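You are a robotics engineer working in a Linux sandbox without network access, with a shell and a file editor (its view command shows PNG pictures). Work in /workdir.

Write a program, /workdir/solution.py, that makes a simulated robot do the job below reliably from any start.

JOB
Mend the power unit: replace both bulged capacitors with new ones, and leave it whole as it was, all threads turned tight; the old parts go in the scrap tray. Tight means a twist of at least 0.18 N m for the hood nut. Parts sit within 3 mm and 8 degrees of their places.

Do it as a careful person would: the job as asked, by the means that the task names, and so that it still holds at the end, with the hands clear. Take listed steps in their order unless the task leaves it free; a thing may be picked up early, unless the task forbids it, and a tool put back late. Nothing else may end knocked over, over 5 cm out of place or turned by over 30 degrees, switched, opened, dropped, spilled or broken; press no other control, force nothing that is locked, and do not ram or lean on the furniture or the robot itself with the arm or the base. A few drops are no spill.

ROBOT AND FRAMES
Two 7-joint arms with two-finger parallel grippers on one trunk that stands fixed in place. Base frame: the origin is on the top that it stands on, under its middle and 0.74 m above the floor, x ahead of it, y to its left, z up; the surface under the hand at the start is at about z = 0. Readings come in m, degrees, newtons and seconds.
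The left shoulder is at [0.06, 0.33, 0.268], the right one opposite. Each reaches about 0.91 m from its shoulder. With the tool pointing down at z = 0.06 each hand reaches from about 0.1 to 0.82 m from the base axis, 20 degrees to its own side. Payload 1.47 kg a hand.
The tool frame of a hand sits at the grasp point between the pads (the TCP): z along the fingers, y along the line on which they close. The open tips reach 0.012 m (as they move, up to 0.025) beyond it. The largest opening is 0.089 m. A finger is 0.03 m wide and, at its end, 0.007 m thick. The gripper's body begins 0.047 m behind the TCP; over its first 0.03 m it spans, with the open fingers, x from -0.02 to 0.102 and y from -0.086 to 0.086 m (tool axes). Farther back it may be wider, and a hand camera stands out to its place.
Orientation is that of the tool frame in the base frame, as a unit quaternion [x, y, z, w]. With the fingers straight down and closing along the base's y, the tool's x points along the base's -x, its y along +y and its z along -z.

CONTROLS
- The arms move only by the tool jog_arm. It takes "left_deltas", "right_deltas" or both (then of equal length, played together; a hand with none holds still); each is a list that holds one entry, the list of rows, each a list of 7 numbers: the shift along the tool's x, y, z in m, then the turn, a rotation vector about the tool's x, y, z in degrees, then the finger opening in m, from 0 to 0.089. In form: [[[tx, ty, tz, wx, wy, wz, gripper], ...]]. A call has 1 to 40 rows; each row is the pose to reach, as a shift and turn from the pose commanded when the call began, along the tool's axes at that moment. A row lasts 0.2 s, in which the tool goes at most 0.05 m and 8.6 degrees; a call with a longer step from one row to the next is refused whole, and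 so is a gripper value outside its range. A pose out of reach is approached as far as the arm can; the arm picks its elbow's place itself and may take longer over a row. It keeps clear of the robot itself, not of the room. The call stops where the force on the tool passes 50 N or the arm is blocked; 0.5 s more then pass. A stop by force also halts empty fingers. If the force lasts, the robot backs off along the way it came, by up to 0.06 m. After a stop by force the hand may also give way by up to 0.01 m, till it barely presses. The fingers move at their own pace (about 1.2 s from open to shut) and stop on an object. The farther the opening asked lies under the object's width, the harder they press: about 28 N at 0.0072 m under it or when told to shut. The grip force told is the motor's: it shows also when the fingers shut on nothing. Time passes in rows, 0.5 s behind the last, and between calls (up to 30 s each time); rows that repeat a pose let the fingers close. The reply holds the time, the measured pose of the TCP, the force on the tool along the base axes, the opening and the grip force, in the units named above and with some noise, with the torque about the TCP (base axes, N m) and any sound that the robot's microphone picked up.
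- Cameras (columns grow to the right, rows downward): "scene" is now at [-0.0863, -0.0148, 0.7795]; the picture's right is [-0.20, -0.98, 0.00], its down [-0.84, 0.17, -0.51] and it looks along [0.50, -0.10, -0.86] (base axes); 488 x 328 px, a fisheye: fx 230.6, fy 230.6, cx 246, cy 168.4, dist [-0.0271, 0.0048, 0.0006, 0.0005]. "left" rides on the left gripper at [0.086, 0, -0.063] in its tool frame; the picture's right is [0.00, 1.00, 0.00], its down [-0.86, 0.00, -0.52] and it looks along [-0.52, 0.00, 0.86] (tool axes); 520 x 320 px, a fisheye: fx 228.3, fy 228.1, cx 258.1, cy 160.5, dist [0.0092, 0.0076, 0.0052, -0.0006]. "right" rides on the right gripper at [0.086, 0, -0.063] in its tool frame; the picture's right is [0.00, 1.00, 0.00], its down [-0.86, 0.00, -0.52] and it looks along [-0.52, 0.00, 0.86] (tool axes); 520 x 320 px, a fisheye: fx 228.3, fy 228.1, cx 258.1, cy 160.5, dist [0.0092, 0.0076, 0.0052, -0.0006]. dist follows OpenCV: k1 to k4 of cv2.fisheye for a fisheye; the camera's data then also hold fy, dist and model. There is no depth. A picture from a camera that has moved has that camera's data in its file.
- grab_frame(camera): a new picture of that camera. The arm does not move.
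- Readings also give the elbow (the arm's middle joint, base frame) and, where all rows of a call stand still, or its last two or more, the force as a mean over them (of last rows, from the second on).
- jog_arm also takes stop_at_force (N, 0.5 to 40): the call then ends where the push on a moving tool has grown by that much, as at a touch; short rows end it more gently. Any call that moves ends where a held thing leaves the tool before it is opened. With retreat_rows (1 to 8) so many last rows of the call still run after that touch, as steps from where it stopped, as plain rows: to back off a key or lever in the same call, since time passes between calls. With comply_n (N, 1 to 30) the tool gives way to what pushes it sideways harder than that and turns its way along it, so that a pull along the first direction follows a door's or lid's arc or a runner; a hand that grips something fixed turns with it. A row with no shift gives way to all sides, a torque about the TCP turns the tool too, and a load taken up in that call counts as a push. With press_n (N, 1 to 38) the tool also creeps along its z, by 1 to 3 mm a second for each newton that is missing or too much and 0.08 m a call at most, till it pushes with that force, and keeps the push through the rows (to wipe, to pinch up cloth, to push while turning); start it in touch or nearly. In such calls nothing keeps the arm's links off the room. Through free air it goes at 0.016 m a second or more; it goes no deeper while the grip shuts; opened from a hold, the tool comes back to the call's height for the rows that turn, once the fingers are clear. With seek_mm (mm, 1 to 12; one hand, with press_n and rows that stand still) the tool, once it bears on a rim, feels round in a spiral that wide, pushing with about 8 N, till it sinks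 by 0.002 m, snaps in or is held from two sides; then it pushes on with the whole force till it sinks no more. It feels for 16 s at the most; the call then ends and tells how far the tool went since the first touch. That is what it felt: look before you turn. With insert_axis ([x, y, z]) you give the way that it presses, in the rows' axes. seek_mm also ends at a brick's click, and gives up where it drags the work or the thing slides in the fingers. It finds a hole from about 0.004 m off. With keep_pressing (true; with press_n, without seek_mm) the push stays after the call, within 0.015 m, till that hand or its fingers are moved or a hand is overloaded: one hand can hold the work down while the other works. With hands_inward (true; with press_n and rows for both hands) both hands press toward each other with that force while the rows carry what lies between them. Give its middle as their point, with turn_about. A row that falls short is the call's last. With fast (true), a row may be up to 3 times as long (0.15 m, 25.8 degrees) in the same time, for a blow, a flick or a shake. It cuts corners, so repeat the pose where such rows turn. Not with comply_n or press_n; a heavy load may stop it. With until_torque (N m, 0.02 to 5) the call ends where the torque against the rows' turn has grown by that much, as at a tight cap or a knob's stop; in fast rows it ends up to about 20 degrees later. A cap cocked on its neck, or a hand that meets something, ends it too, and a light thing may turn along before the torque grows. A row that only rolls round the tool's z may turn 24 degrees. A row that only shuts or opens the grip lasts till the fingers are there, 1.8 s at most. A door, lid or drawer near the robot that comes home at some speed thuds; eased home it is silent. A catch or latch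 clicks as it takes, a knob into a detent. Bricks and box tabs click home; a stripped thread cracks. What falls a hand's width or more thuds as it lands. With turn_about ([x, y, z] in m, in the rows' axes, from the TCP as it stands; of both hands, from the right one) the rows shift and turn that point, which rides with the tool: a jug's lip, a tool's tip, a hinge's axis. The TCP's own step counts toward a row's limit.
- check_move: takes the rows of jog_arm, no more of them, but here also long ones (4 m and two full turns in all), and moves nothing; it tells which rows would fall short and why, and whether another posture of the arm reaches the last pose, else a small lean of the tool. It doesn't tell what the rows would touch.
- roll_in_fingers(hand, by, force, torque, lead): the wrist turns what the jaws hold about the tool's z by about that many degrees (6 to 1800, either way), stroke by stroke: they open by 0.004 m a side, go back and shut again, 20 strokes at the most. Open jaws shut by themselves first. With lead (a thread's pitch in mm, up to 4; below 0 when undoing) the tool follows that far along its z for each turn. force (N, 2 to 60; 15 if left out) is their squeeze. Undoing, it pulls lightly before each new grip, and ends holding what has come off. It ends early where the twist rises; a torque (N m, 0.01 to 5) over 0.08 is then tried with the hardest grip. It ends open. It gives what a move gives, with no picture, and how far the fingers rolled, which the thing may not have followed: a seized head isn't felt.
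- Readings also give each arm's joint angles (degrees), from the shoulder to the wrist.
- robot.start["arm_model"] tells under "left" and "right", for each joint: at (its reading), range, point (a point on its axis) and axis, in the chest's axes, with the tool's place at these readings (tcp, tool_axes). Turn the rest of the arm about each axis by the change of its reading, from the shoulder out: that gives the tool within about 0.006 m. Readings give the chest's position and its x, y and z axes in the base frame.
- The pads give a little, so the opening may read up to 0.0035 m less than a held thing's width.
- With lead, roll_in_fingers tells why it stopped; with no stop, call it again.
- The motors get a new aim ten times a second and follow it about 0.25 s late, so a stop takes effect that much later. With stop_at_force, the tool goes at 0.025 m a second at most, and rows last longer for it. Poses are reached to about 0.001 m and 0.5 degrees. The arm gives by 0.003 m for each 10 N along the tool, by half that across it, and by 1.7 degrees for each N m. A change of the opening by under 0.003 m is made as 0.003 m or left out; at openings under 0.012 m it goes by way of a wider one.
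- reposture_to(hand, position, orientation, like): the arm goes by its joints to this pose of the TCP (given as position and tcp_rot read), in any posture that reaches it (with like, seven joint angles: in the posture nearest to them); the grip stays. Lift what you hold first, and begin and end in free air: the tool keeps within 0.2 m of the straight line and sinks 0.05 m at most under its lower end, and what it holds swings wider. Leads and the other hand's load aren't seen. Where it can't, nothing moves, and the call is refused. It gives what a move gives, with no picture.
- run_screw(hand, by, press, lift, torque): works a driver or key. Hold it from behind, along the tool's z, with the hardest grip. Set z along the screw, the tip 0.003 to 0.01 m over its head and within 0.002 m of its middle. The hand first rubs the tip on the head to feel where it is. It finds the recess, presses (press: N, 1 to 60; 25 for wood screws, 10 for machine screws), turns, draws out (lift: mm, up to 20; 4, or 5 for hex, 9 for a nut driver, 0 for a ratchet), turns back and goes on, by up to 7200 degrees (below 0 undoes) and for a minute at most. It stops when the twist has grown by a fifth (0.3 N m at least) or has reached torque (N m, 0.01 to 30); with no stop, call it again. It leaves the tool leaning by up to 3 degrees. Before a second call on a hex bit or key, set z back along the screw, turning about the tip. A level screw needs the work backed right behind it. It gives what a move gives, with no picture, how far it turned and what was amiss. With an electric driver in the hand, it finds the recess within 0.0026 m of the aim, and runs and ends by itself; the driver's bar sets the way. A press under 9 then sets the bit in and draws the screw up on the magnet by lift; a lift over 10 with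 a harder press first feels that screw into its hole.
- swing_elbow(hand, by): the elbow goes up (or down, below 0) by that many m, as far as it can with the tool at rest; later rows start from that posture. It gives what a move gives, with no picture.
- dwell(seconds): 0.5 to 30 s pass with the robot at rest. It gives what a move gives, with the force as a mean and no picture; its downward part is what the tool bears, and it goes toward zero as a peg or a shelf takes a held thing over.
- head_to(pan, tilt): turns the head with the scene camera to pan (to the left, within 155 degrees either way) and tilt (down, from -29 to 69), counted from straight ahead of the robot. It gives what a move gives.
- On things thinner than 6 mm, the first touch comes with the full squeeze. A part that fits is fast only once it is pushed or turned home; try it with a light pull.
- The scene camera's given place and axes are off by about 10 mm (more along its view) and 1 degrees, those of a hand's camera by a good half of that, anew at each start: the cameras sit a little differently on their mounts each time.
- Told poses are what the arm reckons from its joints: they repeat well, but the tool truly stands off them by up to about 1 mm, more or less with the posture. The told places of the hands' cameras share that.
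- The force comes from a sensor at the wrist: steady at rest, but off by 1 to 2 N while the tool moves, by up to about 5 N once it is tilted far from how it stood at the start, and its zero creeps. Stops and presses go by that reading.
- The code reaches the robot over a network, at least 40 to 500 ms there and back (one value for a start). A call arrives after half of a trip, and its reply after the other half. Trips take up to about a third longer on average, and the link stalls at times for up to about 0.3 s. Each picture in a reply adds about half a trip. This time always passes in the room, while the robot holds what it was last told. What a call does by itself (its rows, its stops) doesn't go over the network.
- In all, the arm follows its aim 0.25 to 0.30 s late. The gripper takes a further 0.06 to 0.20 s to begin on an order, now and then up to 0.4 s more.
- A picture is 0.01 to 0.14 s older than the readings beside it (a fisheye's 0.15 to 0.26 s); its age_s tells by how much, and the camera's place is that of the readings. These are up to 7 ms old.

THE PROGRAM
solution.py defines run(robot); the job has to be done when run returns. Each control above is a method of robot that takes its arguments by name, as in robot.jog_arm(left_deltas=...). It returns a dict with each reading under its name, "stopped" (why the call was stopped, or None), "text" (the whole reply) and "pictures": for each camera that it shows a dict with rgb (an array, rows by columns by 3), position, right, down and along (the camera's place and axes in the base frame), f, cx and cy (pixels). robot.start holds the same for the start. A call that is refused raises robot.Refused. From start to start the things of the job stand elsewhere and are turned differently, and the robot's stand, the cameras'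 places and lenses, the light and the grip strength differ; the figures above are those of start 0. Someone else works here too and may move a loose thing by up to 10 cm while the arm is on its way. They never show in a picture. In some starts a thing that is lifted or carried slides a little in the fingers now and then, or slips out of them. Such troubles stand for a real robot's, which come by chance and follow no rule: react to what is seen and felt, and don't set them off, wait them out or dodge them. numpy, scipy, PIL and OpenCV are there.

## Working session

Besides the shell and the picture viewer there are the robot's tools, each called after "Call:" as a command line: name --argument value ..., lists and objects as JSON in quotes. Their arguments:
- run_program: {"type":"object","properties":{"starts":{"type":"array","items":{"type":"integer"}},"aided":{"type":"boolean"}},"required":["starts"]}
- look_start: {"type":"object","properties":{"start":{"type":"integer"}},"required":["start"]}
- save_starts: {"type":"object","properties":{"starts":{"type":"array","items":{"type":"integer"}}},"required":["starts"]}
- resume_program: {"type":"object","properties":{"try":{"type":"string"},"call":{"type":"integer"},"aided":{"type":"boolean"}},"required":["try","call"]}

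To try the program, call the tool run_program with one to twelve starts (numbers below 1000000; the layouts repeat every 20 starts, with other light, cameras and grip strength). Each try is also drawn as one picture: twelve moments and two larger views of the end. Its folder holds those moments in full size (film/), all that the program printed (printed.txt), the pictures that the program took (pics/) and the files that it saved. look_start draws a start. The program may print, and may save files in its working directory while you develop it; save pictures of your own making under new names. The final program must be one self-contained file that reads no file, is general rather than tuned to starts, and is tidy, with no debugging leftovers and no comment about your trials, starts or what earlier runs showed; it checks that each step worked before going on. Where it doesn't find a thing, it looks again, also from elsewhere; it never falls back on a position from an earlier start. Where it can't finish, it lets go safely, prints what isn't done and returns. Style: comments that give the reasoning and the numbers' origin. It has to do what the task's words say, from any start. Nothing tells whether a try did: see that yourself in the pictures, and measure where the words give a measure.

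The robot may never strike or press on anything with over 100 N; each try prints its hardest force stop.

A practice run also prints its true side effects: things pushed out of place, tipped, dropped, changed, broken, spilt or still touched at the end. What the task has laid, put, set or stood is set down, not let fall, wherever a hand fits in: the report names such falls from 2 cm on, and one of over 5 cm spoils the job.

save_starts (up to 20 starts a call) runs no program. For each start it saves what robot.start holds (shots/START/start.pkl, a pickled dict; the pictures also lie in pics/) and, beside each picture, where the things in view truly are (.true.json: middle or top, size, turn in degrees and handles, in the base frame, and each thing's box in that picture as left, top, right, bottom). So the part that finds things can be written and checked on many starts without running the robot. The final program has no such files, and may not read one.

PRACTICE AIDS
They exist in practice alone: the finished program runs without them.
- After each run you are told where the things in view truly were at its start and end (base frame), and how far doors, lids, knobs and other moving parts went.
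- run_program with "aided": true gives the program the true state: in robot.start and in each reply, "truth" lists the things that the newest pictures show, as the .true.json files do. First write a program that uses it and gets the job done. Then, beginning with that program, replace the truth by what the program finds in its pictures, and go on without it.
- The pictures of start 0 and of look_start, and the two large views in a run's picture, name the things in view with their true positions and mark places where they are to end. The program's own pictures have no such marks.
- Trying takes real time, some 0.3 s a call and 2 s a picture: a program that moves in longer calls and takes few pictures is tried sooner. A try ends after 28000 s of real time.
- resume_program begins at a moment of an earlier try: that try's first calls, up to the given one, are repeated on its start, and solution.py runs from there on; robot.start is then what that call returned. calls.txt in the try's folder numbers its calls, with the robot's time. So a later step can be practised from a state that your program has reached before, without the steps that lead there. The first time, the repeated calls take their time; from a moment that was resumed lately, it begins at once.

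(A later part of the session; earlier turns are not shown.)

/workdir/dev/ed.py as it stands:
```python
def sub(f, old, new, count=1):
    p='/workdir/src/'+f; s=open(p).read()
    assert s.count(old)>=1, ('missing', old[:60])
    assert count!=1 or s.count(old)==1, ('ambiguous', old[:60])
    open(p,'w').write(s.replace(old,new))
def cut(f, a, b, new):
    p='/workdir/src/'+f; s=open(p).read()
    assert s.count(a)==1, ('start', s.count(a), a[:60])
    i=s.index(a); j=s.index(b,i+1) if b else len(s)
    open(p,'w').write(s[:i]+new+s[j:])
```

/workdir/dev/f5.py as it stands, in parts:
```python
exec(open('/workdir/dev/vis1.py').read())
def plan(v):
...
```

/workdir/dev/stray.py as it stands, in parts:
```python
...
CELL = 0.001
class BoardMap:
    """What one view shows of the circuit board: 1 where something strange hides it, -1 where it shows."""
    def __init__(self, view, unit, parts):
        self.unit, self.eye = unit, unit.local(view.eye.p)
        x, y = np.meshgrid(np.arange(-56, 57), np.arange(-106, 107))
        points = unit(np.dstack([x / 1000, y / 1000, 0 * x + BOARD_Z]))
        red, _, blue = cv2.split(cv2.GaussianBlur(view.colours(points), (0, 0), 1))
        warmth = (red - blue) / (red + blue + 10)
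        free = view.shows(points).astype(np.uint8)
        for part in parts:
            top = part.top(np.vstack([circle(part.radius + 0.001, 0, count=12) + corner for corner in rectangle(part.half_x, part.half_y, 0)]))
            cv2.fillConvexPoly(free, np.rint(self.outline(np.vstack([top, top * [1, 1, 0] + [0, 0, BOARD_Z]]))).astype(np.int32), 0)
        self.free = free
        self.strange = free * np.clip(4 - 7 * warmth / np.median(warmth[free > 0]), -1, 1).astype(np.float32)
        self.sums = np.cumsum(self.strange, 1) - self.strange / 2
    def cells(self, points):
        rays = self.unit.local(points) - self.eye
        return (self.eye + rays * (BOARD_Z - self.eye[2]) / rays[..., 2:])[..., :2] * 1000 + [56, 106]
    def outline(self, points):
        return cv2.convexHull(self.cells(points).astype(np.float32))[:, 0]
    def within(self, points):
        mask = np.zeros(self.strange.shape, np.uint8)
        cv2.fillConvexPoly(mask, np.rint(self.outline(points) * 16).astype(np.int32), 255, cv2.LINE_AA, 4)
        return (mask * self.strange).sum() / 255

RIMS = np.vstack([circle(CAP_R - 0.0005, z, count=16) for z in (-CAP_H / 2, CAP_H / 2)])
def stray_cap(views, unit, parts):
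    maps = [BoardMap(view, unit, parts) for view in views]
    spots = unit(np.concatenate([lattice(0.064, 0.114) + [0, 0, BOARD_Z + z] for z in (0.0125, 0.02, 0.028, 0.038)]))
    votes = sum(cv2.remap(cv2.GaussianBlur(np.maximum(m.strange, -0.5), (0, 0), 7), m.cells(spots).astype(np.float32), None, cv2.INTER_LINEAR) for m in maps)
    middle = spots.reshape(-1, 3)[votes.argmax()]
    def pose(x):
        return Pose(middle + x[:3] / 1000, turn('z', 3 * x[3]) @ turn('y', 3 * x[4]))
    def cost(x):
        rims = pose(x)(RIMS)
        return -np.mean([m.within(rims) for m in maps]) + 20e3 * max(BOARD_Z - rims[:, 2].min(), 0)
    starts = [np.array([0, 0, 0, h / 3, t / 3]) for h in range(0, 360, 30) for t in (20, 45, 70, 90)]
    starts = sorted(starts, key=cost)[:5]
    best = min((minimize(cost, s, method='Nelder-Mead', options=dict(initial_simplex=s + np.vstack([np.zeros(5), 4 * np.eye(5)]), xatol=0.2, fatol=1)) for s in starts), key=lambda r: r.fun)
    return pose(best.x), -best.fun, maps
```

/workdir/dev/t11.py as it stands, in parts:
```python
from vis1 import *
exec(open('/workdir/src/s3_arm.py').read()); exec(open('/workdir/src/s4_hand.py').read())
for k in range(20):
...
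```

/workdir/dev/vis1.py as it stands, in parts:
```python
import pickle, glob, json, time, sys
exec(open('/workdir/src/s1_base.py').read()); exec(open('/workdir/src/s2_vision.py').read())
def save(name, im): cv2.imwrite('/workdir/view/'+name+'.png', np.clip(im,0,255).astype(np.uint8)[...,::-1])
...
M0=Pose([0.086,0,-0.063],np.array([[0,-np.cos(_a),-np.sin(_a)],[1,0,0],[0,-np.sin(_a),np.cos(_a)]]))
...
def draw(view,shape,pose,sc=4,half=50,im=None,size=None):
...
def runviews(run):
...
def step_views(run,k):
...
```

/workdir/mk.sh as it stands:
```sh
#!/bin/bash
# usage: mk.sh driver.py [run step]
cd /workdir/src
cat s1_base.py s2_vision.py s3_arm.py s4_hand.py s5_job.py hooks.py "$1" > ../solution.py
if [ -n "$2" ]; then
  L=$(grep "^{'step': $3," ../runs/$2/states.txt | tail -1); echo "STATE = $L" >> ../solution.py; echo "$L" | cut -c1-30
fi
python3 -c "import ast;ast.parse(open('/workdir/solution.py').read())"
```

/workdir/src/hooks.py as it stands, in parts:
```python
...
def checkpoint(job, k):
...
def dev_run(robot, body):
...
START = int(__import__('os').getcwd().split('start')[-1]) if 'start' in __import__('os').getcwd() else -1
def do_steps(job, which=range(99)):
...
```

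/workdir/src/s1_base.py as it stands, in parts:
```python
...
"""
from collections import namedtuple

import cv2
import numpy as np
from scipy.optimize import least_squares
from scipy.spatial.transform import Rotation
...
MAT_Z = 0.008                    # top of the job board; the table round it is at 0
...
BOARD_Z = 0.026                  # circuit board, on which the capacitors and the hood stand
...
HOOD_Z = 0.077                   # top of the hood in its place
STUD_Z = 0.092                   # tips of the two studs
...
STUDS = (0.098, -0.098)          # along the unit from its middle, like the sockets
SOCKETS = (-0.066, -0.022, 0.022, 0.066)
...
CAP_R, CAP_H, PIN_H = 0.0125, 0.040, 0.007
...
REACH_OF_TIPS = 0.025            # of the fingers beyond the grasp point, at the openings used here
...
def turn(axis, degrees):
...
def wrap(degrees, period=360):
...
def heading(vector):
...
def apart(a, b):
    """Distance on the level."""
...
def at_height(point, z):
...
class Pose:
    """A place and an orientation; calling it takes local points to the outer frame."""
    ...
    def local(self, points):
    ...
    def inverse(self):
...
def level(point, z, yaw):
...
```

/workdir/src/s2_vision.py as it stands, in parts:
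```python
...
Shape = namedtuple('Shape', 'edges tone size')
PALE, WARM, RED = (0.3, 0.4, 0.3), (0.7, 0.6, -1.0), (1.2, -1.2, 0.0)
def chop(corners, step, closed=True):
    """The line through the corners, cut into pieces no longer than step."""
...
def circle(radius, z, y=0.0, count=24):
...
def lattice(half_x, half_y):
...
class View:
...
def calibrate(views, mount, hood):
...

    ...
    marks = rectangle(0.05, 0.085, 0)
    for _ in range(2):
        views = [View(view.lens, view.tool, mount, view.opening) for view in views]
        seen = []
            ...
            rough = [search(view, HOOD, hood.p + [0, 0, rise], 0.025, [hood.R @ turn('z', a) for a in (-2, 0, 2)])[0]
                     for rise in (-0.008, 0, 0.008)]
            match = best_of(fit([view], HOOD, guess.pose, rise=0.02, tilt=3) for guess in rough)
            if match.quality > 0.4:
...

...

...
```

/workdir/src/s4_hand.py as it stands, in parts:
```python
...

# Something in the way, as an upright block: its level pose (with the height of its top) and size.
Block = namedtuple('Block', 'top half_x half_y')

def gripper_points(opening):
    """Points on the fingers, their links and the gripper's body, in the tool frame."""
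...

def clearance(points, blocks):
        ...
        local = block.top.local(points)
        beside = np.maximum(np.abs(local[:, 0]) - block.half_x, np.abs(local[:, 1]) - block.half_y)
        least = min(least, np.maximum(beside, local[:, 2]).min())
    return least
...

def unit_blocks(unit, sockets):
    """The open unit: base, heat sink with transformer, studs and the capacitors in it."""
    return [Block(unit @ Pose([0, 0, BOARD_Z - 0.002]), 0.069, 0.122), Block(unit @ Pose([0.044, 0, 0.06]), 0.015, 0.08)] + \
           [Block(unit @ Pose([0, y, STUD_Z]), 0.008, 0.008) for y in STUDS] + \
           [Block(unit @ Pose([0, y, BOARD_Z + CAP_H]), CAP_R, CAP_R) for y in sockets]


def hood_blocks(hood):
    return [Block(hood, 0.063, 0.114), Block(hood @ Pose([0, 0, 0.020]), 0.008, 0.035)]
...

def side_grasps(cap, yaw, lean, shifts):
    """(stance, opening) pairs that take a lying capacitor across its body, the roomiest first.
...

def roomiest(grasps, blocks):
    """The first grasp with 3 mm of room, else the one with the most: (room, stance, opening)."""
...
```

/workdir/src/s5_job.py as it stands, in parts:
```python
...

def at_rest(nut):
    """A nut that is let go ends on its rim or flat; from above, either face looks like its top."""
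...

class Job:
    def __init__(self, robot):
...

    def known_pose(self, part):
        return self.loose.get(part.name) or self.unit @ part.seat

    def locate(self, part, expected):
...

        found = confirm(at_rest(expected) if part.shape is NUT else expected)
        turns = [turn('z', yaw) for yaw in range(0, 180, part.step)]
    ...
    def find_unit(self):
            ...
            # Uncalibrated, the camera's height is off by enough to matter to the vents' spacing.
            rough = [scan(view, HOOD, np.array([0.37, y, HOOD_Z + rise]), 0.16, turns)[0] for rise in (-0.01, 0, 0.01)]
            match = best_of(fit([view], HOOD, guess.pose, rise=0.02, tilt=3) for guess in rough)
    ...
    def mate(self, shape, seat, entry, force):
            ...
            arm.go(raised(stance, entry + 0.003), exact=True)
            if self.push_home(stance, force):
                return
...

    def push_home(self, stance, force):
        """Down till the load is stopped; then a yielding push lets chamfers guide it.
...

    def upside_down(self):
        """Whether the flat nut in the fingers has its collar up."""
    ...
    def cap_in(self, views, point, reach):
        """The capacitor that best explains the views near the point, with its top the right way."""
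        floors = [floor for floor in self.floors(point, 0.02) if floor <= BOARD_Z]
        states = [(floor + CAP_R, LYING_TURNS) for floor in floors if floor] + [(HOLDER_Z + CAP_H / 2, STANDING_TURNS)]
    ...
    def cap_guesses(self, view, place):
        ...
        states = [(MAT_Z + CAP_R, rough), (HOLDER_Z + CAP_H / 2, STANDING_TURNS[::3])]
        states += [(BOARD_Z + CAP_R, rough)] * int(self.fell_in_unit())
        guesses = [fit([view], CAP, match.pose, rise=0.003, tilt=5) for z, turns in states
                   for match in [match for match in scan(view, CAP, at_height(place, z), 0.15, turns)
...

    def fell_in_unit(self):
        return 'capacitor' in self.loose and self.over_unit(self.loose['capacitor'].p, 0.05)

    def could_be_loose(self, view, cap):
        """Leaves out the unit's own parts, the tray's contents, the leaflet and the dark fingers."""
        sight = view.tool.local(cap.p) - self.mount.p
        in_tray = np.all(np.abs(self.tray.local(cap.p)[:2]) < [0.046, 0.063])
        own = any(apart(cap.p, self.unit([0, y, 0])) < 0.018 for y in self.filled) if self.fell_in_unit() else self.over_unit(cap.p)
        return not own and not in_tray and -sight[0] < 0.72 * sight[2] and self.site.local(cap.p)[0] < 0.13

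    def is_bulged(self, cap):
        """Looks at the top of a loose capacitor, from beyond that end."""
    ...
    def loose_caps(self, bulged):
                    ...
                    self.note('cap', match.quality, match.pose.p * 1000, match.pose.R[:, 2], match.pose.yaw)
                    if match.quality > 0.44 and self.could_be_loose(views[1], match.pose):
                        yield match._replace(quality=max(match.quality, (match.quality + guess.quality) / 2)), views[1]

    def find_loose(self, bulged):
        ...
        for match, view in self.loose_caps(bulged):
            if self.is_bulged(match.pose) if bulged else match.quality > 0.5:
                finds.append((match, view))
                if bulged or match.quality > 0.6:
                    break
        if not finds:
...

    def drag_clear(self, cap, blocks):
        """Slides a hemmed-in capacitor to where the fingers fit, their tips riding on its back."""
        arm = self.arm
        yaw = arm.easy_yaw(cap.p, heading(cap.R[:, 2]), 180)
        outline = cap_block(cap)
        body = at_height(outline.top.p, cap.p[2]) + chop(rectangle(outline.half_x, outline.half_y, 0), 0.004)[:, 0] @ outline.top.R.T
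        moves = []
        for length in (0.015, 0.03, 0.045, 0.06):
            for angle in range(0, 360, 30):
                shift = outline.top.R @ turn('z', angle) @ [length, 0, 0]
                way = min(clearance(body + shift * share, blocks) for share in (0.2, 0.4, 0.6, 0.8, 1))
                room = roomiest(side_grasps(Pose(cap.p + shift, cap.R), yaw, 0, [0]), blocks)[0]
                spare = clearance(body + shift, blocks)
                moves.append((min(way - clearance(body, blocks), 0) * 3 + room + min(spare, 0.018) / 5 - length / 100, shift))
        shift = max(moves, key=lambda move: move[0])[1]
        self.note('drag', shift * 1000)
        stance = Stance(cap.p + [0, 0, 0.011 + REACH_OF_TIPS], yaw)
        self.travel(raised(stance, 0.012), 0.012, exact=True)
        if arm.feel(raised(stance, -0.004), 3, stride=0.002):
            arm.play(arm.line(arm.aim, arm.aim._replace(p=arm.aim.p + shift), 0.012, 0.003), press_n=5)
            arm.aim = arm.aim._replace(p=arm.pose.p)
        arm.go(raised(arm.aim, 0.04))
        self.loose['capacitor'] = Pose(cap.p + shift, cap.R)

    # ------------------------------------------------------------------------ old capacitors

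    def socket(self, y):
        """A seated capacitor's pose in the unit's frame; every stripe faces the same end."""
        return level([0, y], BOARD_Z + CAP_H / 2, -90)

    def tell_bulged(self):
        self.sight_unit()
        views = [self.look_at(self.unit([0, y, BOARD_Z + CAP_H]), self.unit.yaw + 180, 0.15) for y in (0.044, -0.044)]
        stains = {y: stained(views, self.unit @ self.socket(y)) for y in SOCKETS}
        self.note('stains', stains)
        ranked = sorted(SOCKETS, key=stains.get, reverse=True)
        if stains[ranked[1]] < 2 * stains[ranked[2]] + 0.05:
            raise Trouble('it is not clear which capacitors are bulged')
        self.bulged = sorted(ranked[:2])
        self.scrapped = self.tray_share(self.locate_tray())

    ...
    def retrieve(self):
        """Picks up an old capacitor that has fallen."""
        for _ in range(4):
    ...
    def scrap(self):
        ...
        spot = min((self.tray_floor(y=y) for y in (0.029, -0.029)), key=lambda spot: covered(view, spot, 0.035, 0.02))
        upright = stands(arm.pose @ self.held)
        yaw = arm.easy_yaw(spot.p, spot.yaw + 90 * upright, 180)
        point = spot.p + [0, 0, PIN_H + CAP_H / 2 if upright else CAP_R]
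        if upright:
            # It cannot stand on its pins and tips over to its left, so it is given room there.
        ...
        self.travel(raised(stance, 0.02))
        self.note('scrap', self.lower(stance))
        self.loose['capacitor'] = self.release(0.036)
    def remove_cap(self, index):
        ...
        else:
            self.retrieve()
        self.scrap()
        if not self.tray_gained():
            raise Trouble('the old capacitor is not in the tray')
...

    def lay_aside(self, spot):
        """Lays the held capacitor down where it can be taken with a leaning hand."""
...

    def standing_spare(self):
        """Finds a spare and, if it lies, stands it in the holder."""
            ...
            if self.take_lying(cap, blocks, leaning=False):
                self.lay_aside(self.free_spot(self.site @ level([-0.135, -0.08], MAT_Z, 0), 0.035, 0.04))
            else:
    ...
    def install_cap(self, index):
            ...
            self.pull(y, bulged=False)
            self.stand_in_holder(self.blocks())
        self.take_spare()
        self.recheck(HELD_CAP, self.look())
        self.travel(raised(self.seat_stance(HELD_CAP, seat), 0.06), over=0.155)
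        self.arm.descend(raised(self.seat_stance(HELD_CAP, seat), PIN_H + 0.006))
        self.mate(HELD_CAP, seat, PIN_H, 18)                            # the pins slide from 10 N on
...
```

View /workdir/view/a.png

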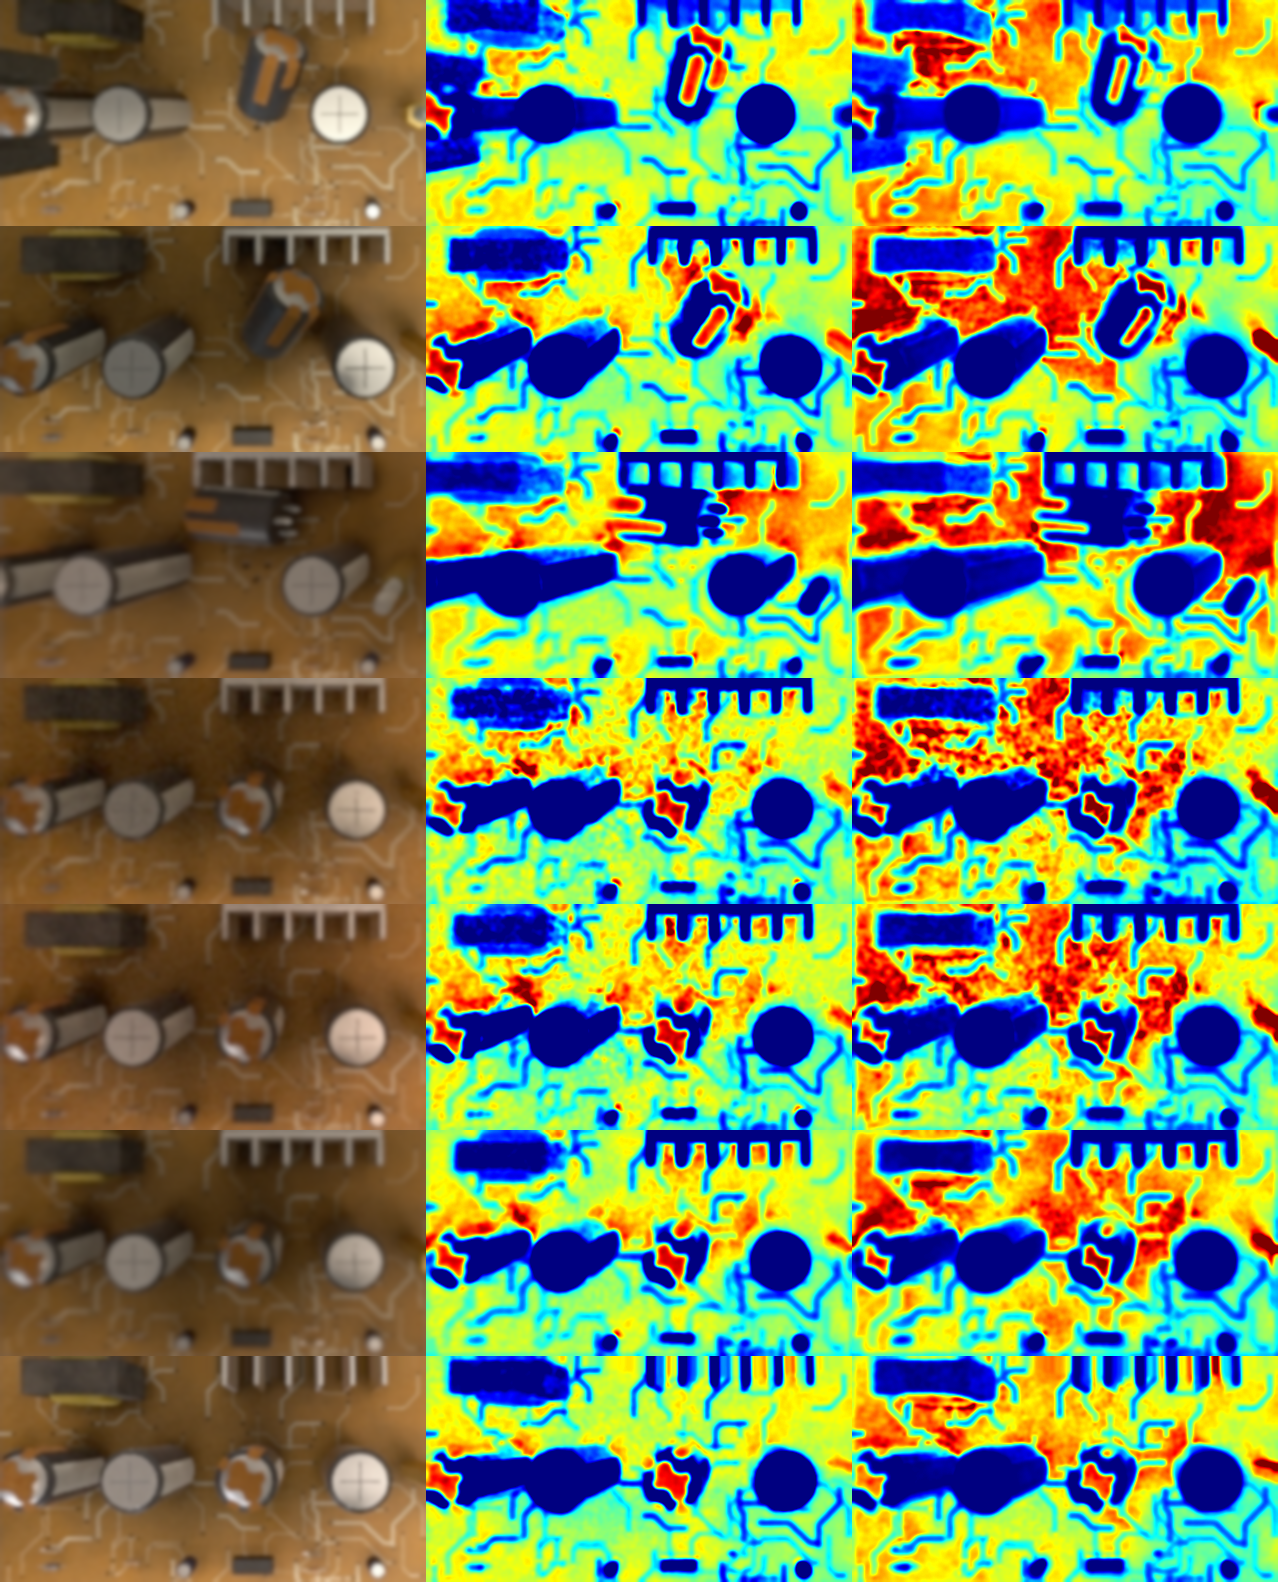

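```bash
cd /workdir && cat > dev/e5.py <<'EOF'
import sys; sys.path.insert(0, '/workdir/dev')
from ed import sub, cut
sub('s1_base.py', 'from scipy.optimize import least_squares', 'from scipy.optimize import least_squares, minimize')

# ---- blocks
cut('s4_hand.py', '# Something in the way, as an upright block', 'def gripper_points', '''# Something in the way, as an upright block: its level pose (with the height of its top) and its
# half size, to which a radius may be added all round.
Block = namedtuple('Block', 'top half_x half_y radius', defaults=(0.0,))

# What stands on the circuit board: x, y and height of the top, then the size of its block.
FIXTURES = [(0.0455, -0.045, 0.051, 0.0075, 0.035),                     # heat sink
            (0.043, 0.055, 0.051, 0.008, 0.020), (0.042, 0.054, 0.044, 0.012, 0.014),       # transformer
            (-0.046, 0.010, 0.038, 0, 0, 0.004), (-0.046, -0.080, 0.038, 0, 0, 0.004),      # small parts
            (-0.046, -0.022, 0.030, 0.004, 0.010), *[(0, y, STUD_Z, 0, 0, 0.005) for y in STUDS]]
CAP_BODY = np.vstack([circle(CAP_R, z, count=16) for z in (-CAP_H / 2, 0, CAP_H / 2)])
CAP_HULL = np.vstack([CAP_BODY, circle(0.005, -CAP_H / 2 - PIN_H, count=6)])


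''')
sub('s4_hand.py', '''        beside = np.maximum(np.abs(local[:, 0]) - block.half_x, np.abs(local[:, 1]) - block.half_y)
''', '''        out = np.abs(local[:, :2]) - [block.half_x, block.half_y]
        beside = np.hypot(*np.maximum(out, 0).T) + np.minimum(out.max(1), 0) - block.radius
''')
cut('s4_hand.py', 'def unit_blocks', 'def hood_blocks', '''def unit_blocks(unit, sockets):
    """The open unit: its base first, then what stands on it, with capacitors in those sockets."""
    sizes = [(0, 0, BOARD_Z - 0.002, 0.069, 0.122), *FIXTURES, *[(0, y, BOARD_Z + CAP_H, 0, 0, CAP_R) for y in sockets]]
    return [Block(unit @ Pose(size[:3]), *size[3:]) for size in sizes]


''')
cut('s4_hand.py', 'def side_grasps', 'def roomiest', '''def resting_height(cap):
    """Of a capacitor's middle over its lowest point."""
    return -(CAP_HULL @ cap.R[2]).min()


# Openings for a capacitor's 25 mm, with the hand's offset to one side: the more play the better.
CAP_OPENINGS = ((0.037, 0), (0.034, 0.0025), (0.034, -0.0025), (0.029, 0))


def side_grasps(cap, yaw, lean, shifts):
    """(stance, opening) pairs that take a lying capacitor across its body, the roomiest first.

    The lowest corner of the fingertips stays 1.5 mm above what the capacitor lies on."""
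    tool = tool_pose(Stance(np.zeros(3), yaw, lean)).R
    floor = cap.p[2] - CAP_R * np.hypot(*cap.R[:2, 2]) - abs(cap.R[2, 2]) * CAP_H / 2
    lowest = floor + 0.0015 - REACH_OF_TIPS * tool[2, 2] + 0.015 * abs(tool[2, 0])
    for opening, aside in CAP_OPENINGS:
        for shift in shifts:
            middle = cap([0, 0, shift]) + aside * tool[:, 1]
            depth = max((middle[2] - lowest) / tool[2, 2], 0.013)
            yield Stance(middle - depth * tool[:, 2], yaw, lean), opening


def any_grasps(cap, yaws):
    """The like for a capacitor in any pose, even by one end: the pads must cover 12 mm of its length."""
    spine = cap(np.linspace([0, 0, -CAP_H / 2], [0, 0, CAP_H / 2], 21))
    holds = []
    for yaw in yaws:
        for along in np.linspace(-0.024, 0.024, 9):
            for tips in (-0.010, -0.005, 0.0, 0.005):                   # over its middle
                tool = tool_pose(Stance(cap.p + turn('z', yaw) @ [along, 0, tips + REACH_OF_TIPS], yaw))
                x, y, z = tool.local(spine).T
                pinched = y[(np.abs(x) < 0.015) & (z < REACH_OF_TIPS - 0.004)]
                if len(pinched) >= 6:
                    holds.append((len(pinched) - 100 * abs(along), yaw, tool @ Pose([0, pinched.mean(), 0])))
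    holds.sort(key=lambda hold: -hold[0])
    return [(Stance(tool([0, aside, 0]), yaw), opening) for opening, aside in CAP_OPENINGS for _, yaw, tool in holds]


''')
open('/workdir/src/s4_hand.py', 'a').write('''class BoardMap:
    """What one view shows of the circuit board, by square millimetres.

    strange is 1 where something grey hides it, and 0 where a known part or a finger does.  Where
    it is orange it is only slightly below 0, since a leak's stain has the same colour."""

    def __init__(self, view, unit, parts):
        self.unit, self.eye = unit, unit.local(view.eye.p)
        x, y = np.meshgrid(np.arange(-56, 57) / 1000, np.arange(-106, 107) / 1000)
        board = unit(np.dstack([x, y, 0 * x + BOARD_Z]))
        bare = view.shows(board).astype(np.float32)
        for part in parts:
            top = part.top(np.vstack([circle(part.radius + 0.001, 0, count=12) + corner
                                      for corner in rectangle(part.half_x, part.half_y, 0)]))
            bare *= 1 - self.hidden_by(np.vstack([top, top * [1, 1, 0] + [0, 0, BOARD_Z]]))
        red, _, blue = cv2.split(cv2.GaussianBlur(view.colours(board), (0, 0), 0.7))
        warmth = (red - blue) / (red + blue + 10)
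        grey = np.clip(4 - 6 * warmth / np.percentile(warmth, 70), 0, 1).astype(np.float32)
        grey = cv2.morphologyEx(grey * bare, cv2.MORPH_OPEN, np.ones((2, 2)))
        self.strange = 1.2 * grey - 0.2 * bare

    def cells(self, points):
        """Where on the board the points appear."""
        rays = self.unit.local(points) - self.eye
        return np.float32((self.eye + rays * (BOARD_Z - self.eye[2]) / rays[..., 2:])[..., :2] * 1000 + [56, 106])

    def hidden_by(self, points):
        mask = np.zeros((213, 113), np.uint8)
        cv2.fillConvexPoly(mask, np.rint(cv2.convexHull(self.cells(points)) * 16).astype(np.int32), 255, cv2.LINE_AA, 4)
        return mask / np.float32(255)


def stray_cap(views, unit, blocks):
    """The pose, clear of the unit's blocks, in which a capacitor hides most of what is strange.

    Also returns how much that is, in square millimetres a view."""
    maps = [BoardMap(view, unit, blocks[1:]) for view in views]
    spots = unit(np.concatenate([lattice(0.064, 0.114) + [0, 0, BOARD_Z + z] for z in (0.0125, 0.02, 0.028, 0.038)]))
    votes = sum(cv2.remap(cv2.GaussianBlur(m.strange, (0, 0), 8), m.cells(spots), None, cv2.INTER_LINEAR) for m in maps)
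    middle = spots.reshape(-1, 3)[votes.argmax()]

    def pose(x):
        return Pose(middle + x[:3] / 1000, turn('z', 3 * x[3]) @ turn('y', 3 * x[4]))

    def cost(x):
        hull = pose(x)(CAP_HULL)
        return 5e4 * max(-clearance(hull, blocks), 0) - np.mean([(m.hidden_by(hull) * m.strange).sum() for m in maps])

    def descend(x):
        simplex = x + np.vstack([np.zeros(5), 4 * np.eye(5)])
        return minimize(cost, x, method='Nelder-Mead', options={'initial_simplex': simplex, 'xatol': 0.3, 'fatol': 2})

    starts = [np.array([0, 0, 0, yaw / 3, tilt / 3]) for yaw in range(0, 360, 30) for tilt in (20, 45, 70, 90, 135)]
    best = descend(min(map(descend, sorted(starts, key=cost)[:8]), key=lambda result: result.fun).x)
    return pose(best.x), -best.fun


''')

# ---- job
J = 's5_job.py'
sub(J, "floors = [floor for floor in self.floors(point, 0.02) if floor <= BOARD_Z]", "floors = [floor for floor in self.floors(point, 0.02) if floor <= MAT_Z]")
sub(J, "        states += [(BOARD_Z + CAP_R, rough)] * int(self.fell_in_unit())\n", "")
cut(J, '    def fell_in_unit', '    def is_bulged', '''    def could_be_loose(self, view, cap):
        """Leaves out the unit, the tray's contents, the leaflet and the dark fingers."""
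        sight = view.tool.local(cap.p) - self.mount.p
        in_tray = np.all(np.abs(self.tray.local(cap.p)[:2]) < [0.046, 0.063])
        return not self.over_unit(cap.p) and not in_tray and -sight[0] < 0.72 * sight[2] and self.site.local(cap.p)[0] < 0.13

''')
sub(J, '''                    if match.quality > 0.44 and self.could_be_loose(views[1], match.pose):
''', '''                    # A shadow along a wall looks like one too, but would lie partly in the wall.
                    if match.quality > 0.44 and self.could_be_loose(views[1], match.pose) \\
                            and clearance(match.pose(CAP_BODY), self.blocks()) > -0.005:
''')
sub(J, '''            if self.is_bulged(match.pose) if bulged else match.quality > 0.5:
                finds.append((match, view))
                if bulged or match.quality > 0.6:
''', '''            if match.quality > 0.5 and (not bulged or self.is_bulged(match.pose)):
                finds.append((match, view))
                if match.quality > 0.6:
''')
cut(J, '    def drag_clear', '    # ------------------------------------------------------------------------ old capacitors', '''    def drag_clear(self, cap, blocks):
        """Slides a hemmed-in capacitor to where the fingers fit, their tips riding on its back."""
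        arm = self.arm
        yaw = arm.easy_yaw(cap.p, heading(cap.R[:, 2]), 180)
        rides = [(Stance(cap.p + turn('z', yaw) @ [along, aside, 0.011 + REACH_OF_TIPS], yaw), 0.012)
                 for aside in (0, 0.003, -0.003) for along in (0, 0.008, -0.008, 0.016, -0.016)]
        stance = roomiest(rides, blocks)[1]
        outline = cap_block(cap)
        body = at_height(outline.top.p, cap.p[2]) + chop(rectangle(outline.half_x, outline.half_y, 0), 0.004)[:, 0] @ outline.top.R.T
        hand = tool_pose(stance)(gripper_points(0.012))

        def squeeze(points, shift):
            way = min(clearance(points + shift * share, blocks) for share in (0.2, 0.4, 0.6, 0.8, 1))
            return max(min(clearance(points, blocks), 0.002) - way, 0)

        def merit(shift):
            room = roomiest(side_grasps(Pose(cap.p + shift, cap.R), yaw, 0, [0]), blocks)[0]
            spare = min(clearance(body + shift, blocks), 0.018)
            return room + spare / 5 - 3 * (squeeze(body, shift) + squeeze(hand, shift)) - np.linalg.norm(shift) / 100

        shifts = [outline.top.R @ turn('z', angle) @ [length, 0, 0] for length in (0.015, 0.03, 0.045, 0.06) for angle in range(0, 360, 30)]
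        shift = max((shift for shift in shifts if not self.over_unit(cap.p) or self.over_unit(cap.p + shift, -0.01)), key=merit)
        self.note('drag', shift * 1000, (stance.p - cap.p) * 1000)
        self.travel(stance._replace(p=at_height(stance.p, outline.top.p[2] + 0.010 + REACH_OF_TIPS)), 0.012, exact=True)
        if arm.feel(raised(stance, -0.004), 3, stride=0.002):
            arm.play(arm.line(arm.aim, arm.aim._replace(p=arm.aim.p + shift), 0.012, 0.003), press_n=5)
            arm.aim = arm.aim._replace(p=arm.pose.p)
        arm.go(raised(arm.aim, 0.04))
        self.loose['capacitor'] = Pose(cap.p + shift, cap.R)

    def cap_in_unit(self):
        """The pose of a capacitor that has fallen on the circuit board, or None.

        It may lean in any way among the other parts, so it is looked at from four sides."""
        views, near = [], self.loose['capacitor'].p
        for _ in range(2):
            point = self.unit(np.clip(self.unit.local(near), [-0.03, -0.08, TRAVEL_Z], [0.03, 0.08, TRAVEL_Z]))
            for yaw in self.arm.middle_yaw(point) + np.array([-135, -45, 45, 135]):
                self.travel(Stance(point, yaw), 0.089)
                views.append(self.look())
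            cap, hidden = stray_cap(views, self.unit, unit_blocks(self.unit, self.filled))
            self.note('stray', hidden, self.unit.local(cap.p) * 1000, cap.R[:, 2])
            if hidden < 100:
                return None
            if apart(cap.p, near) < 0.045:
                break
            near = cap.p
        self.loose['capacitor'] = cap
        return cap

    def fish_out(self):
        """Lifts a fallen capacitor out of the unit; returns whether there was one."""
        arm = self.arm
        for _ in range(5):
            cap = 'capacitor' in self.loose and self.over_unit(self.loose['capacitor'].p, 0.05) and self.cap_in_unit()
            if not cap:
                return False
            turns = range(0, 180, 30) if abs(cap.R[2, 2]) > 0.94 else [0]
            yaws = [arm.easy_yaw(cap.p, heading(cap.R[:, 2]) + more, 180) for more in turns]
            room, stance, opening = roomiest(any_grasps(cap, yaws), self.blocks())
            self.note('fish', room, stance and (stance.p - cap.p) * 1000, stance and stance.yaw, opening)
            if room > 0.0005:
                self.travel(stance._replace(p=at_height(stance.p, cap_block(cap).top.p[2] + 0.010 + REACH_OF_TIPS)), opening, exact=True)
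                self.grip('capacitor', cap, stance, 2 * CAP_R)
                if arm.lift(0.155):
                    raise Trouble('the fallen capacitor is caught')
                return True
            self.drag_clear(cap, self.blocks())
        raise Trouble('the fallen capacitor cannot be gripped')

''')
cut(J, '        upright = stands(arm.pose @ self.held)\n', '        if upright:', '''        cap = arm.pose @ self.held
        upright = cap.R[2, 2] > 0.94
        yaw = arm.easy_yaw(spot.p, spot.yaw + 90 * upright, 180)
        point = spot.p + [0, 0, resting_height(cap)]
''')
sub(J, "        self.note('scrap', self.lower(stance))", "        self.note('scrap', self.lower(stance, 0.008))")
sub(J, '''        else:
            self.retrieve()
''', '''        elif not self.fish_out():
            self.retrieve()
''')
sub(J, '"""Picks up an old capacitor that has fallen."""', '"""Picks up an old capacitor that has fallen beside the unit."""')
cut(J, '    def lay_aside', '    def standing_spare', '''    def lay_aside(self):
        """Lays the held capacitor down where it can be taken with a leaning hand."""
        arm = self.arm
        spot = self.free_spot(self.site @ level([-0.135, -0.08], MAT_Z, 0), 0.035, 0.04)
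        cap = tool_pose(Stance(np.zeros(3), 0.0)) @ self.held
        yaw = arm.easy_yaw(spot.p, self.site.yaw - 90 - heading(cap.R[:, 2]))
        stance = stance_for(self.held, spot.p + [0, 0, resting_height(cap)], yaw, 0.0)
        self.travel(raised(stance, 0.014))
        self.note('aside', self.lower(stance, MAT_Z + 0.004))
        self.loose['capacitor'] = self.release(0.036)

''')
sub(J, "self.lay_aside(self.free_spot(self.site @ level([-0.135, -0.08], MAT_Z, 0), 0.035, 0.04))", "self.lay_aside()")
sub(J, '''            self.stand_in_holder(self.blocks())
        self.take_spare()
''', '''            self.stand_in_holder(self.blocks())
        elif self.fish_out():
            self.lay_aside()
        self.take_spare()
''')

# ---- heights of parts that were let go
cut(J, 'def at_rest(nut):', 'class Job', '')
sub(J, '''    def known_pose(self, part):
''', '''    def at_rest(self, part, pose):
        """Where a part that was let go ends up.  Beside the unit it lies flat, or a nut on its rim.

        The hand's height is not to be trusted for that: the part may have slid in the fingers."""
        if self.over_unit(pose.p):
            return pose
        floor = min(self.floors(pose.p, 0), key=lambda z: abs(z + part.height - pose.p[2]))
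        return Pose(at_height(pose.p, floor + part.height), turn('z', pose.yaw) if stands(pose) else lying(heading(pose.R[:, 2])))

    def known_pose(self, part):
''')
sub(J, "found = confirm(at_rest(expected) if part.shape is NUT else expected)", "found = confirm(self.at_rest(part, expected))")

# ---- a load that has slid is home when it has sunk the whole way
sub(J, "if self.push_home(stance, force):", "if self.push_home(stance, entry, force):")
cut(J, '    def push_home', '    def upside_down', '''    def push_home(self, stance, entry, force):
        """Down till the load is stopped; then a yielding push lets chamfers guide it.

        If it does not sink even so, it bears on a rim, and feels round for the hole."""
        arm = self.arm
        touch = self.lower(stance)
        self.note('touch', (arm.pose.p - stance.p) * 1000, arm.force)
        home = SEATED + max(touch - entry, 0)                           # an early touch: it hangs lower than was thought
        for first in (True, False):
            left = arm.pose.p[2] - stance.p[2]
            if left > home and (first or left < touch - 0.005):
                arm.press(force, 2.0, comply_n=1)
                self.note('pushed', (arm.pose.p - stance.p) * 1000, arm.force)
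            elif left > home:
                arm.press(force, 0.4, seek_mm=3)
                self.note('sought', (arm.pose.p - stance.p) * 1000, arm.force)
        return arm.pose.p[2] - stance.p[2] < home

''')

# ---- cameras that are far off
sub(J, "for rise in (-0.01, 0, 0.01)]", "for rise in np.linspace(-0.02, 0.02, 5)]")
sub('s2_vision.py', '''    for _ in range(2):
        views = [View(''', '''    for doubt in (0.02, 0.01, 0.0):                                     # of the camera's height
        views = [View(''')
sub('s2_vision.py', "for rise in (-0.008, 0, 0.008)]\n", "for rise in np.arange(-doubt, doubt + 0.001, 0.01)]\n")
EOF
python3 dev/e5.py && ./mk.sh d_all.py && cat > dev/f6.py <<'EOF'
exec(open('/workdir/dev/vis1.py').read())
BODY=Shape(lambda eye: sunk(silhouette(circle(0.0123, CAP_H / 2), CAP_H, eye, 0.004)), WARM, 0.04)
ims=[]
for run,ns,filled in (('022_start118',[120,122,124,126],[-0.066,0.022,0.066]),('022_start100',[114,116,118],[-0.066,0.022,0.066]),('022_start118',[93,95,97],SOCKETS)):
    V=runviews(run); s7=step_views(run,7); 
    vs=[V[n] for n in ns]; u=vs[0].unit
    t=time.time(); B=unit_blocks(u,filled); cap,score=stray_cap(vs,u,B); maps=[BoardMap(v,u,B[1:]) for v in vs]
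    print(run,ns,score,cap.p*1000,cap.R[:,2],time.time()-t)
    t=time.time(); g=any_grasps(cap,[heading(cap.R[:,2])]); r=roomiest(g,B); print('   ',len(g),r[0],(r[1].p-cap.p)*1000,r[2],time.time()-t)
    row=[draw(v,BODY,cap,half=45,size=300) for v in vs]+[np.zeros((300,300,3),np.uint8)]*(4-len(vs))
    row2=[cv2.resize(np.dstack([(m.strange.T[::-1,::-1]+0.4)*180]*3).astype(np.uint8),(300,160)) for m in maps]+[np.zeros((160,300,3),np.uint8)]*(4-len(vs))
    ims.append(np.vstack([np.hstack(row),np.hstack(row2)]))
save('a',np.vstack(ims))
EOF
python3 dev/f6.py
```

```text
022_start118 [120, 122, 124, 126] 421.22576904296875 [365.28  17.03  49.1 ] [ 0.48 -0.31  0.82] 0.46327757835388184
    60 -0.000866941812010311 [-3.66  5.37 20.  ] 0.034 0.0956730842590332
022_start100 [114, 116, 118] 539.2496948242188 [425.36  73.89  43.78] [-0.   -0.92  0.4 ] 0.3821675777435303
    56 -0.006692665937558972 [ 0.07 18.   15.  ] 0.037 0.08893203735351562
022_start118 [93, 95, 97] -0.0 [285.07 -63.89  38.5 ] [-0.47  0.81  0.34] 0.15563344955444336
    56 0.003 [-2.17 -1.25 15.  ] 0.034 0.09295511245727539
```

View /workdir/view/a.png

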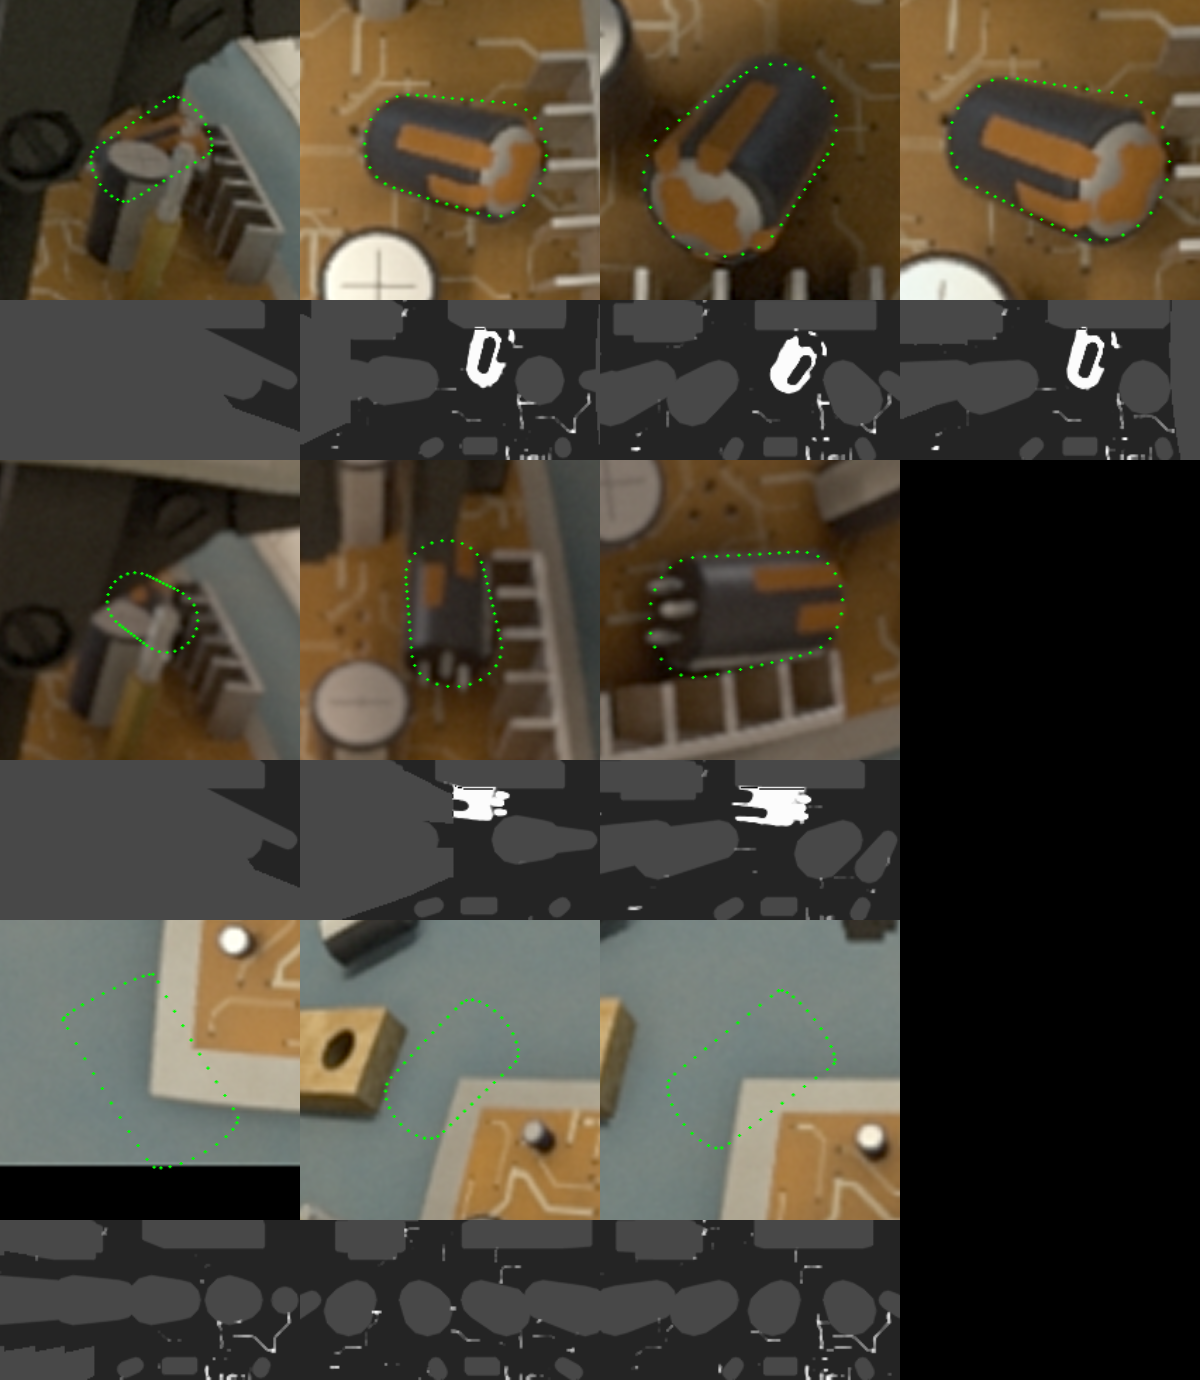

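```bash
cd /workdir && cat > dev/e6.py <<'EOF'
import sys; sys.path.insert(0, '/workdir/dev')
from ed import sub, cut
cut('s4_hand.py', 'def any_grasps', 'class BoardMap', '''def any_grasps(cap, square):
    """The like for a capacitor in any pose, even by one end or somewhat off the square yaw.

    The pads must cover 12 mm of its length; the more they do and the squarer, the better."""
    spine = cap(np.linspace([0, 0, -CAP_H / 2], [0, 0, CAP_H / 2], 21))
    holds = []
    for yaw in square + np.array([0, 8, -8, 16, -16, 30, -30, 45, -45, 65, -65, 90]):
        for along in np.linspace(-0.024, 0.024, 9):
            for tips in np.linspace(-0.010, 0.010, 5):                  # over its middle
                tool = tool_pose(Stance(cap.p + turn('z', yaw) @ [along, 0, tips + REACH_OF_TIPS], yaw))
                x, y, z = tool.local(spine).T
                pinched = y[(np.abs(x) < 0.015) & (z < REACH_OF_TIPS - 0.003)]
                if len(pinched) >= 6:
                    skew = np.ptp(pinched)
                    holds.append((2000 * skew + 100 * abs(along) - len(pinched), skew, yaw, tool @ Pose([0, pinched.mean(), 0])))
    holds.sort(key=lambda hold: hold[0])
    return [(Stance(tool([0, aside, 0]), yaw), opening) for opening, aside in CAP_OPENINGS for _, skew, yaw, tool in holds
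            if opening - skew - 2 * abs(aside) > 2 * CAP_R + 0.002]


def roomiest(grasps, blocks):
    """The first grasp with 3 mm of room, else the one with the most: (room, stance, opening)."""
    best = -np.inf, None, None
    for stance, opening in grasps:
        room = min(clearance(tool_pose(stance)(gripper_points(opening)), blocks), 0.003)
        if room > best[0]:
            best = room, stance, opening
        if room == 0.003:
            break
    return best


''')
sub('s4_hand.py', 'def gripper_points', '@lru_cache(maxsize=None)\ndef gripper_points')
sub('s1_base.py', 'from collections import namedtuple\n', 'from collections import namedtuple\nfrom functools import lru_cache\n')
J = 's5_job.py'
cut(J, "            turns = range(0, 180, 30) if abs", "            self.note('fish'", '''            room, stance, opening = roomiest(any_grasps(cap, heading(cap.R[:, 2])), self.blocks())
''')
sub(J, '''            if room > 0.0005:
''', '''            if room > 0.0005:
                stance = stance._replace(yaw=arm.easy_yaw(stance.p, stance.yaw, 180))
''')
EOF
python3 dev/e6.py && cat > src/d_drop.py <<'EOF'
def get(job):
    if not job.fish_out(): job.retrieve()
def body(job):
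    do_steps(job, range(7))
    arm = job.arm
    rng = np.random.default_rng(START)
    k = START % 2
    if k: job.remove_cap(0)
    y = job.bulged[k]; job.pull(y)
    for trial in range(20):
        if job.robot.t > 800: break
        if trial == 0:
            arm.go(Stance(job.unit([0, y, rng.uniform(0.09, 0.15)]), arm.aim.yaw))
        else:
            p = job.unit([rng.uniform(-0.025, 0.035), np.clip(y + rng.normal(0, 0.035), -0.09, 0.09), 0.135])
            job.travel(Stance(p, arm.easy_yaw(p, rng.uniform(0, 360))), over=0.145)
        print('== DROP', trial, job.robot.t, job.unit.local(arm.pose.p) * 1000)
        arm.fingers(0.04); job.let_go()
        checkpoint(job, 100 + trial)
        job.attempt(get, job, tries=3)
    print('== SCRAP', job.robot.t)
    job.scrap(); job.note('gained', job.tray_gained())
def run(robot): dev_run(robot, body)
EOF
./mk.sh d_drop.py && sed -i "s/g=any_grasps(cap,\[heading(cap.R\[:,2\])\])/g=any_grasps(cap,heading(cap.R[:,2]))/" dev/f6.py && python3 dev/f6.py && cat > dev/f7.py <<'EOF'
exec(open('/workdir/dev/vis1.py').read())
# re-run the coarse hood search and the calibration on saved pictures
for run in ('022_start119','020_start102'):
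    V=runviews(run); ns=step_views(run,1); print(run,ns)
    turns = [turn('z', yaw) for yaw in range(-90, 90, 3)]
    for n in ns:
        view=V[n]
        if view.tool.p[2]>0.25:
            y=view.tool.p[1]
            rough = [scan(view, HOOD, np.array([0.37, y, HOOD_Z + rise]), 0.16, turns)[0] for rise in np.linspace(-0.02,0.02,5)]
            m = best_of(fit([view], HOOD, g.pose, rise=0.02, tilt=3) for g in rough); print(n,m.quality,m.pose.p*1000,m.pose.yaw)
            if n==ns[0]: hood=level(m.pose.p,HOOD_Z,wrap(m.pose.yaw,180))
    close=[V[n] for n in ns if V[n].tool.p[2]<0.25][:5]
    t=time.time(); mount,h,mis=calibrate(close,close[0].tool.inverse()@close[0].eye,hood); print(mis,h.p*1000,h.yaw,(mount.p-M0.p)*1000,time.time()-t)
EOF
python3 dev/f7.py
```

```text
022_start118 [120, 122, 124, 126] 421.22576904296875 [365.28  17.03  49.1 ] [ 0.48 -0.31  0.82] 0.445894718170166
    406 0.003 [17.74 -5.28 30.  ] 0.037 0.08598709106445312
022_start100 [114, 116, 118] 539.2496948242188 [425.36  73.89  43.78] [-0.   -0.92  0.4 ] 0.3625013828277588
    234 0.003 [-7.62 17.8  15.  ] 0.037 0.07437396049499512
022_start118 [93, 95, 97] -0.0 [285.07 -63.89  38.5 ] [-0.47  0.81  0.34] 0.15088987350463867
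    245 0.003 [ 0.  0. 15.] 0.037 0.02427053451538086
022_start119 [3, 5, 7, 9, 11, 13, 15, 17, 19, 21, 23, 25, 27, 29, 31, 33]
3 0.9784615695573047 [413.2   98.78  94.63] 0.10957492272023167
5 0.6079059318798905 [412.29 117.78  94.27] -0.3403893201882899
7 0.9720870761450859 [414.27  98.07  93.12] -0.38340680364075513
19 0.9796685934033486 [412.25 101.09  94.34] -0.42905263958243095
21 0.6085552623575101 [411.59 120.3   93.97] -0.35084867805824943
23 0.9715678030669421 [413.54 100.7   93.2 ] -0.3422694482708638
0.34335292927745464 [399.82  98.67  77.  ] -0.10194197055224885 [-13.1   -1.1   16.35] 2.8080992698669434
020_start102 [3, 5, 7, 9, 11, 13, 15, 17, 19, 21, 23, 25]
3 0.9787803410289078 [402.99 101.49  82.67] -0.3407974192001253
15 0.9768824862616162 [404.58 101.28  82.58] -0.390815108936562
0.1976986809980245 [397.88  98.69  77.  ] -0.19509969026343935 [-0.12  4.07  5.37] 2.699556350708008
```

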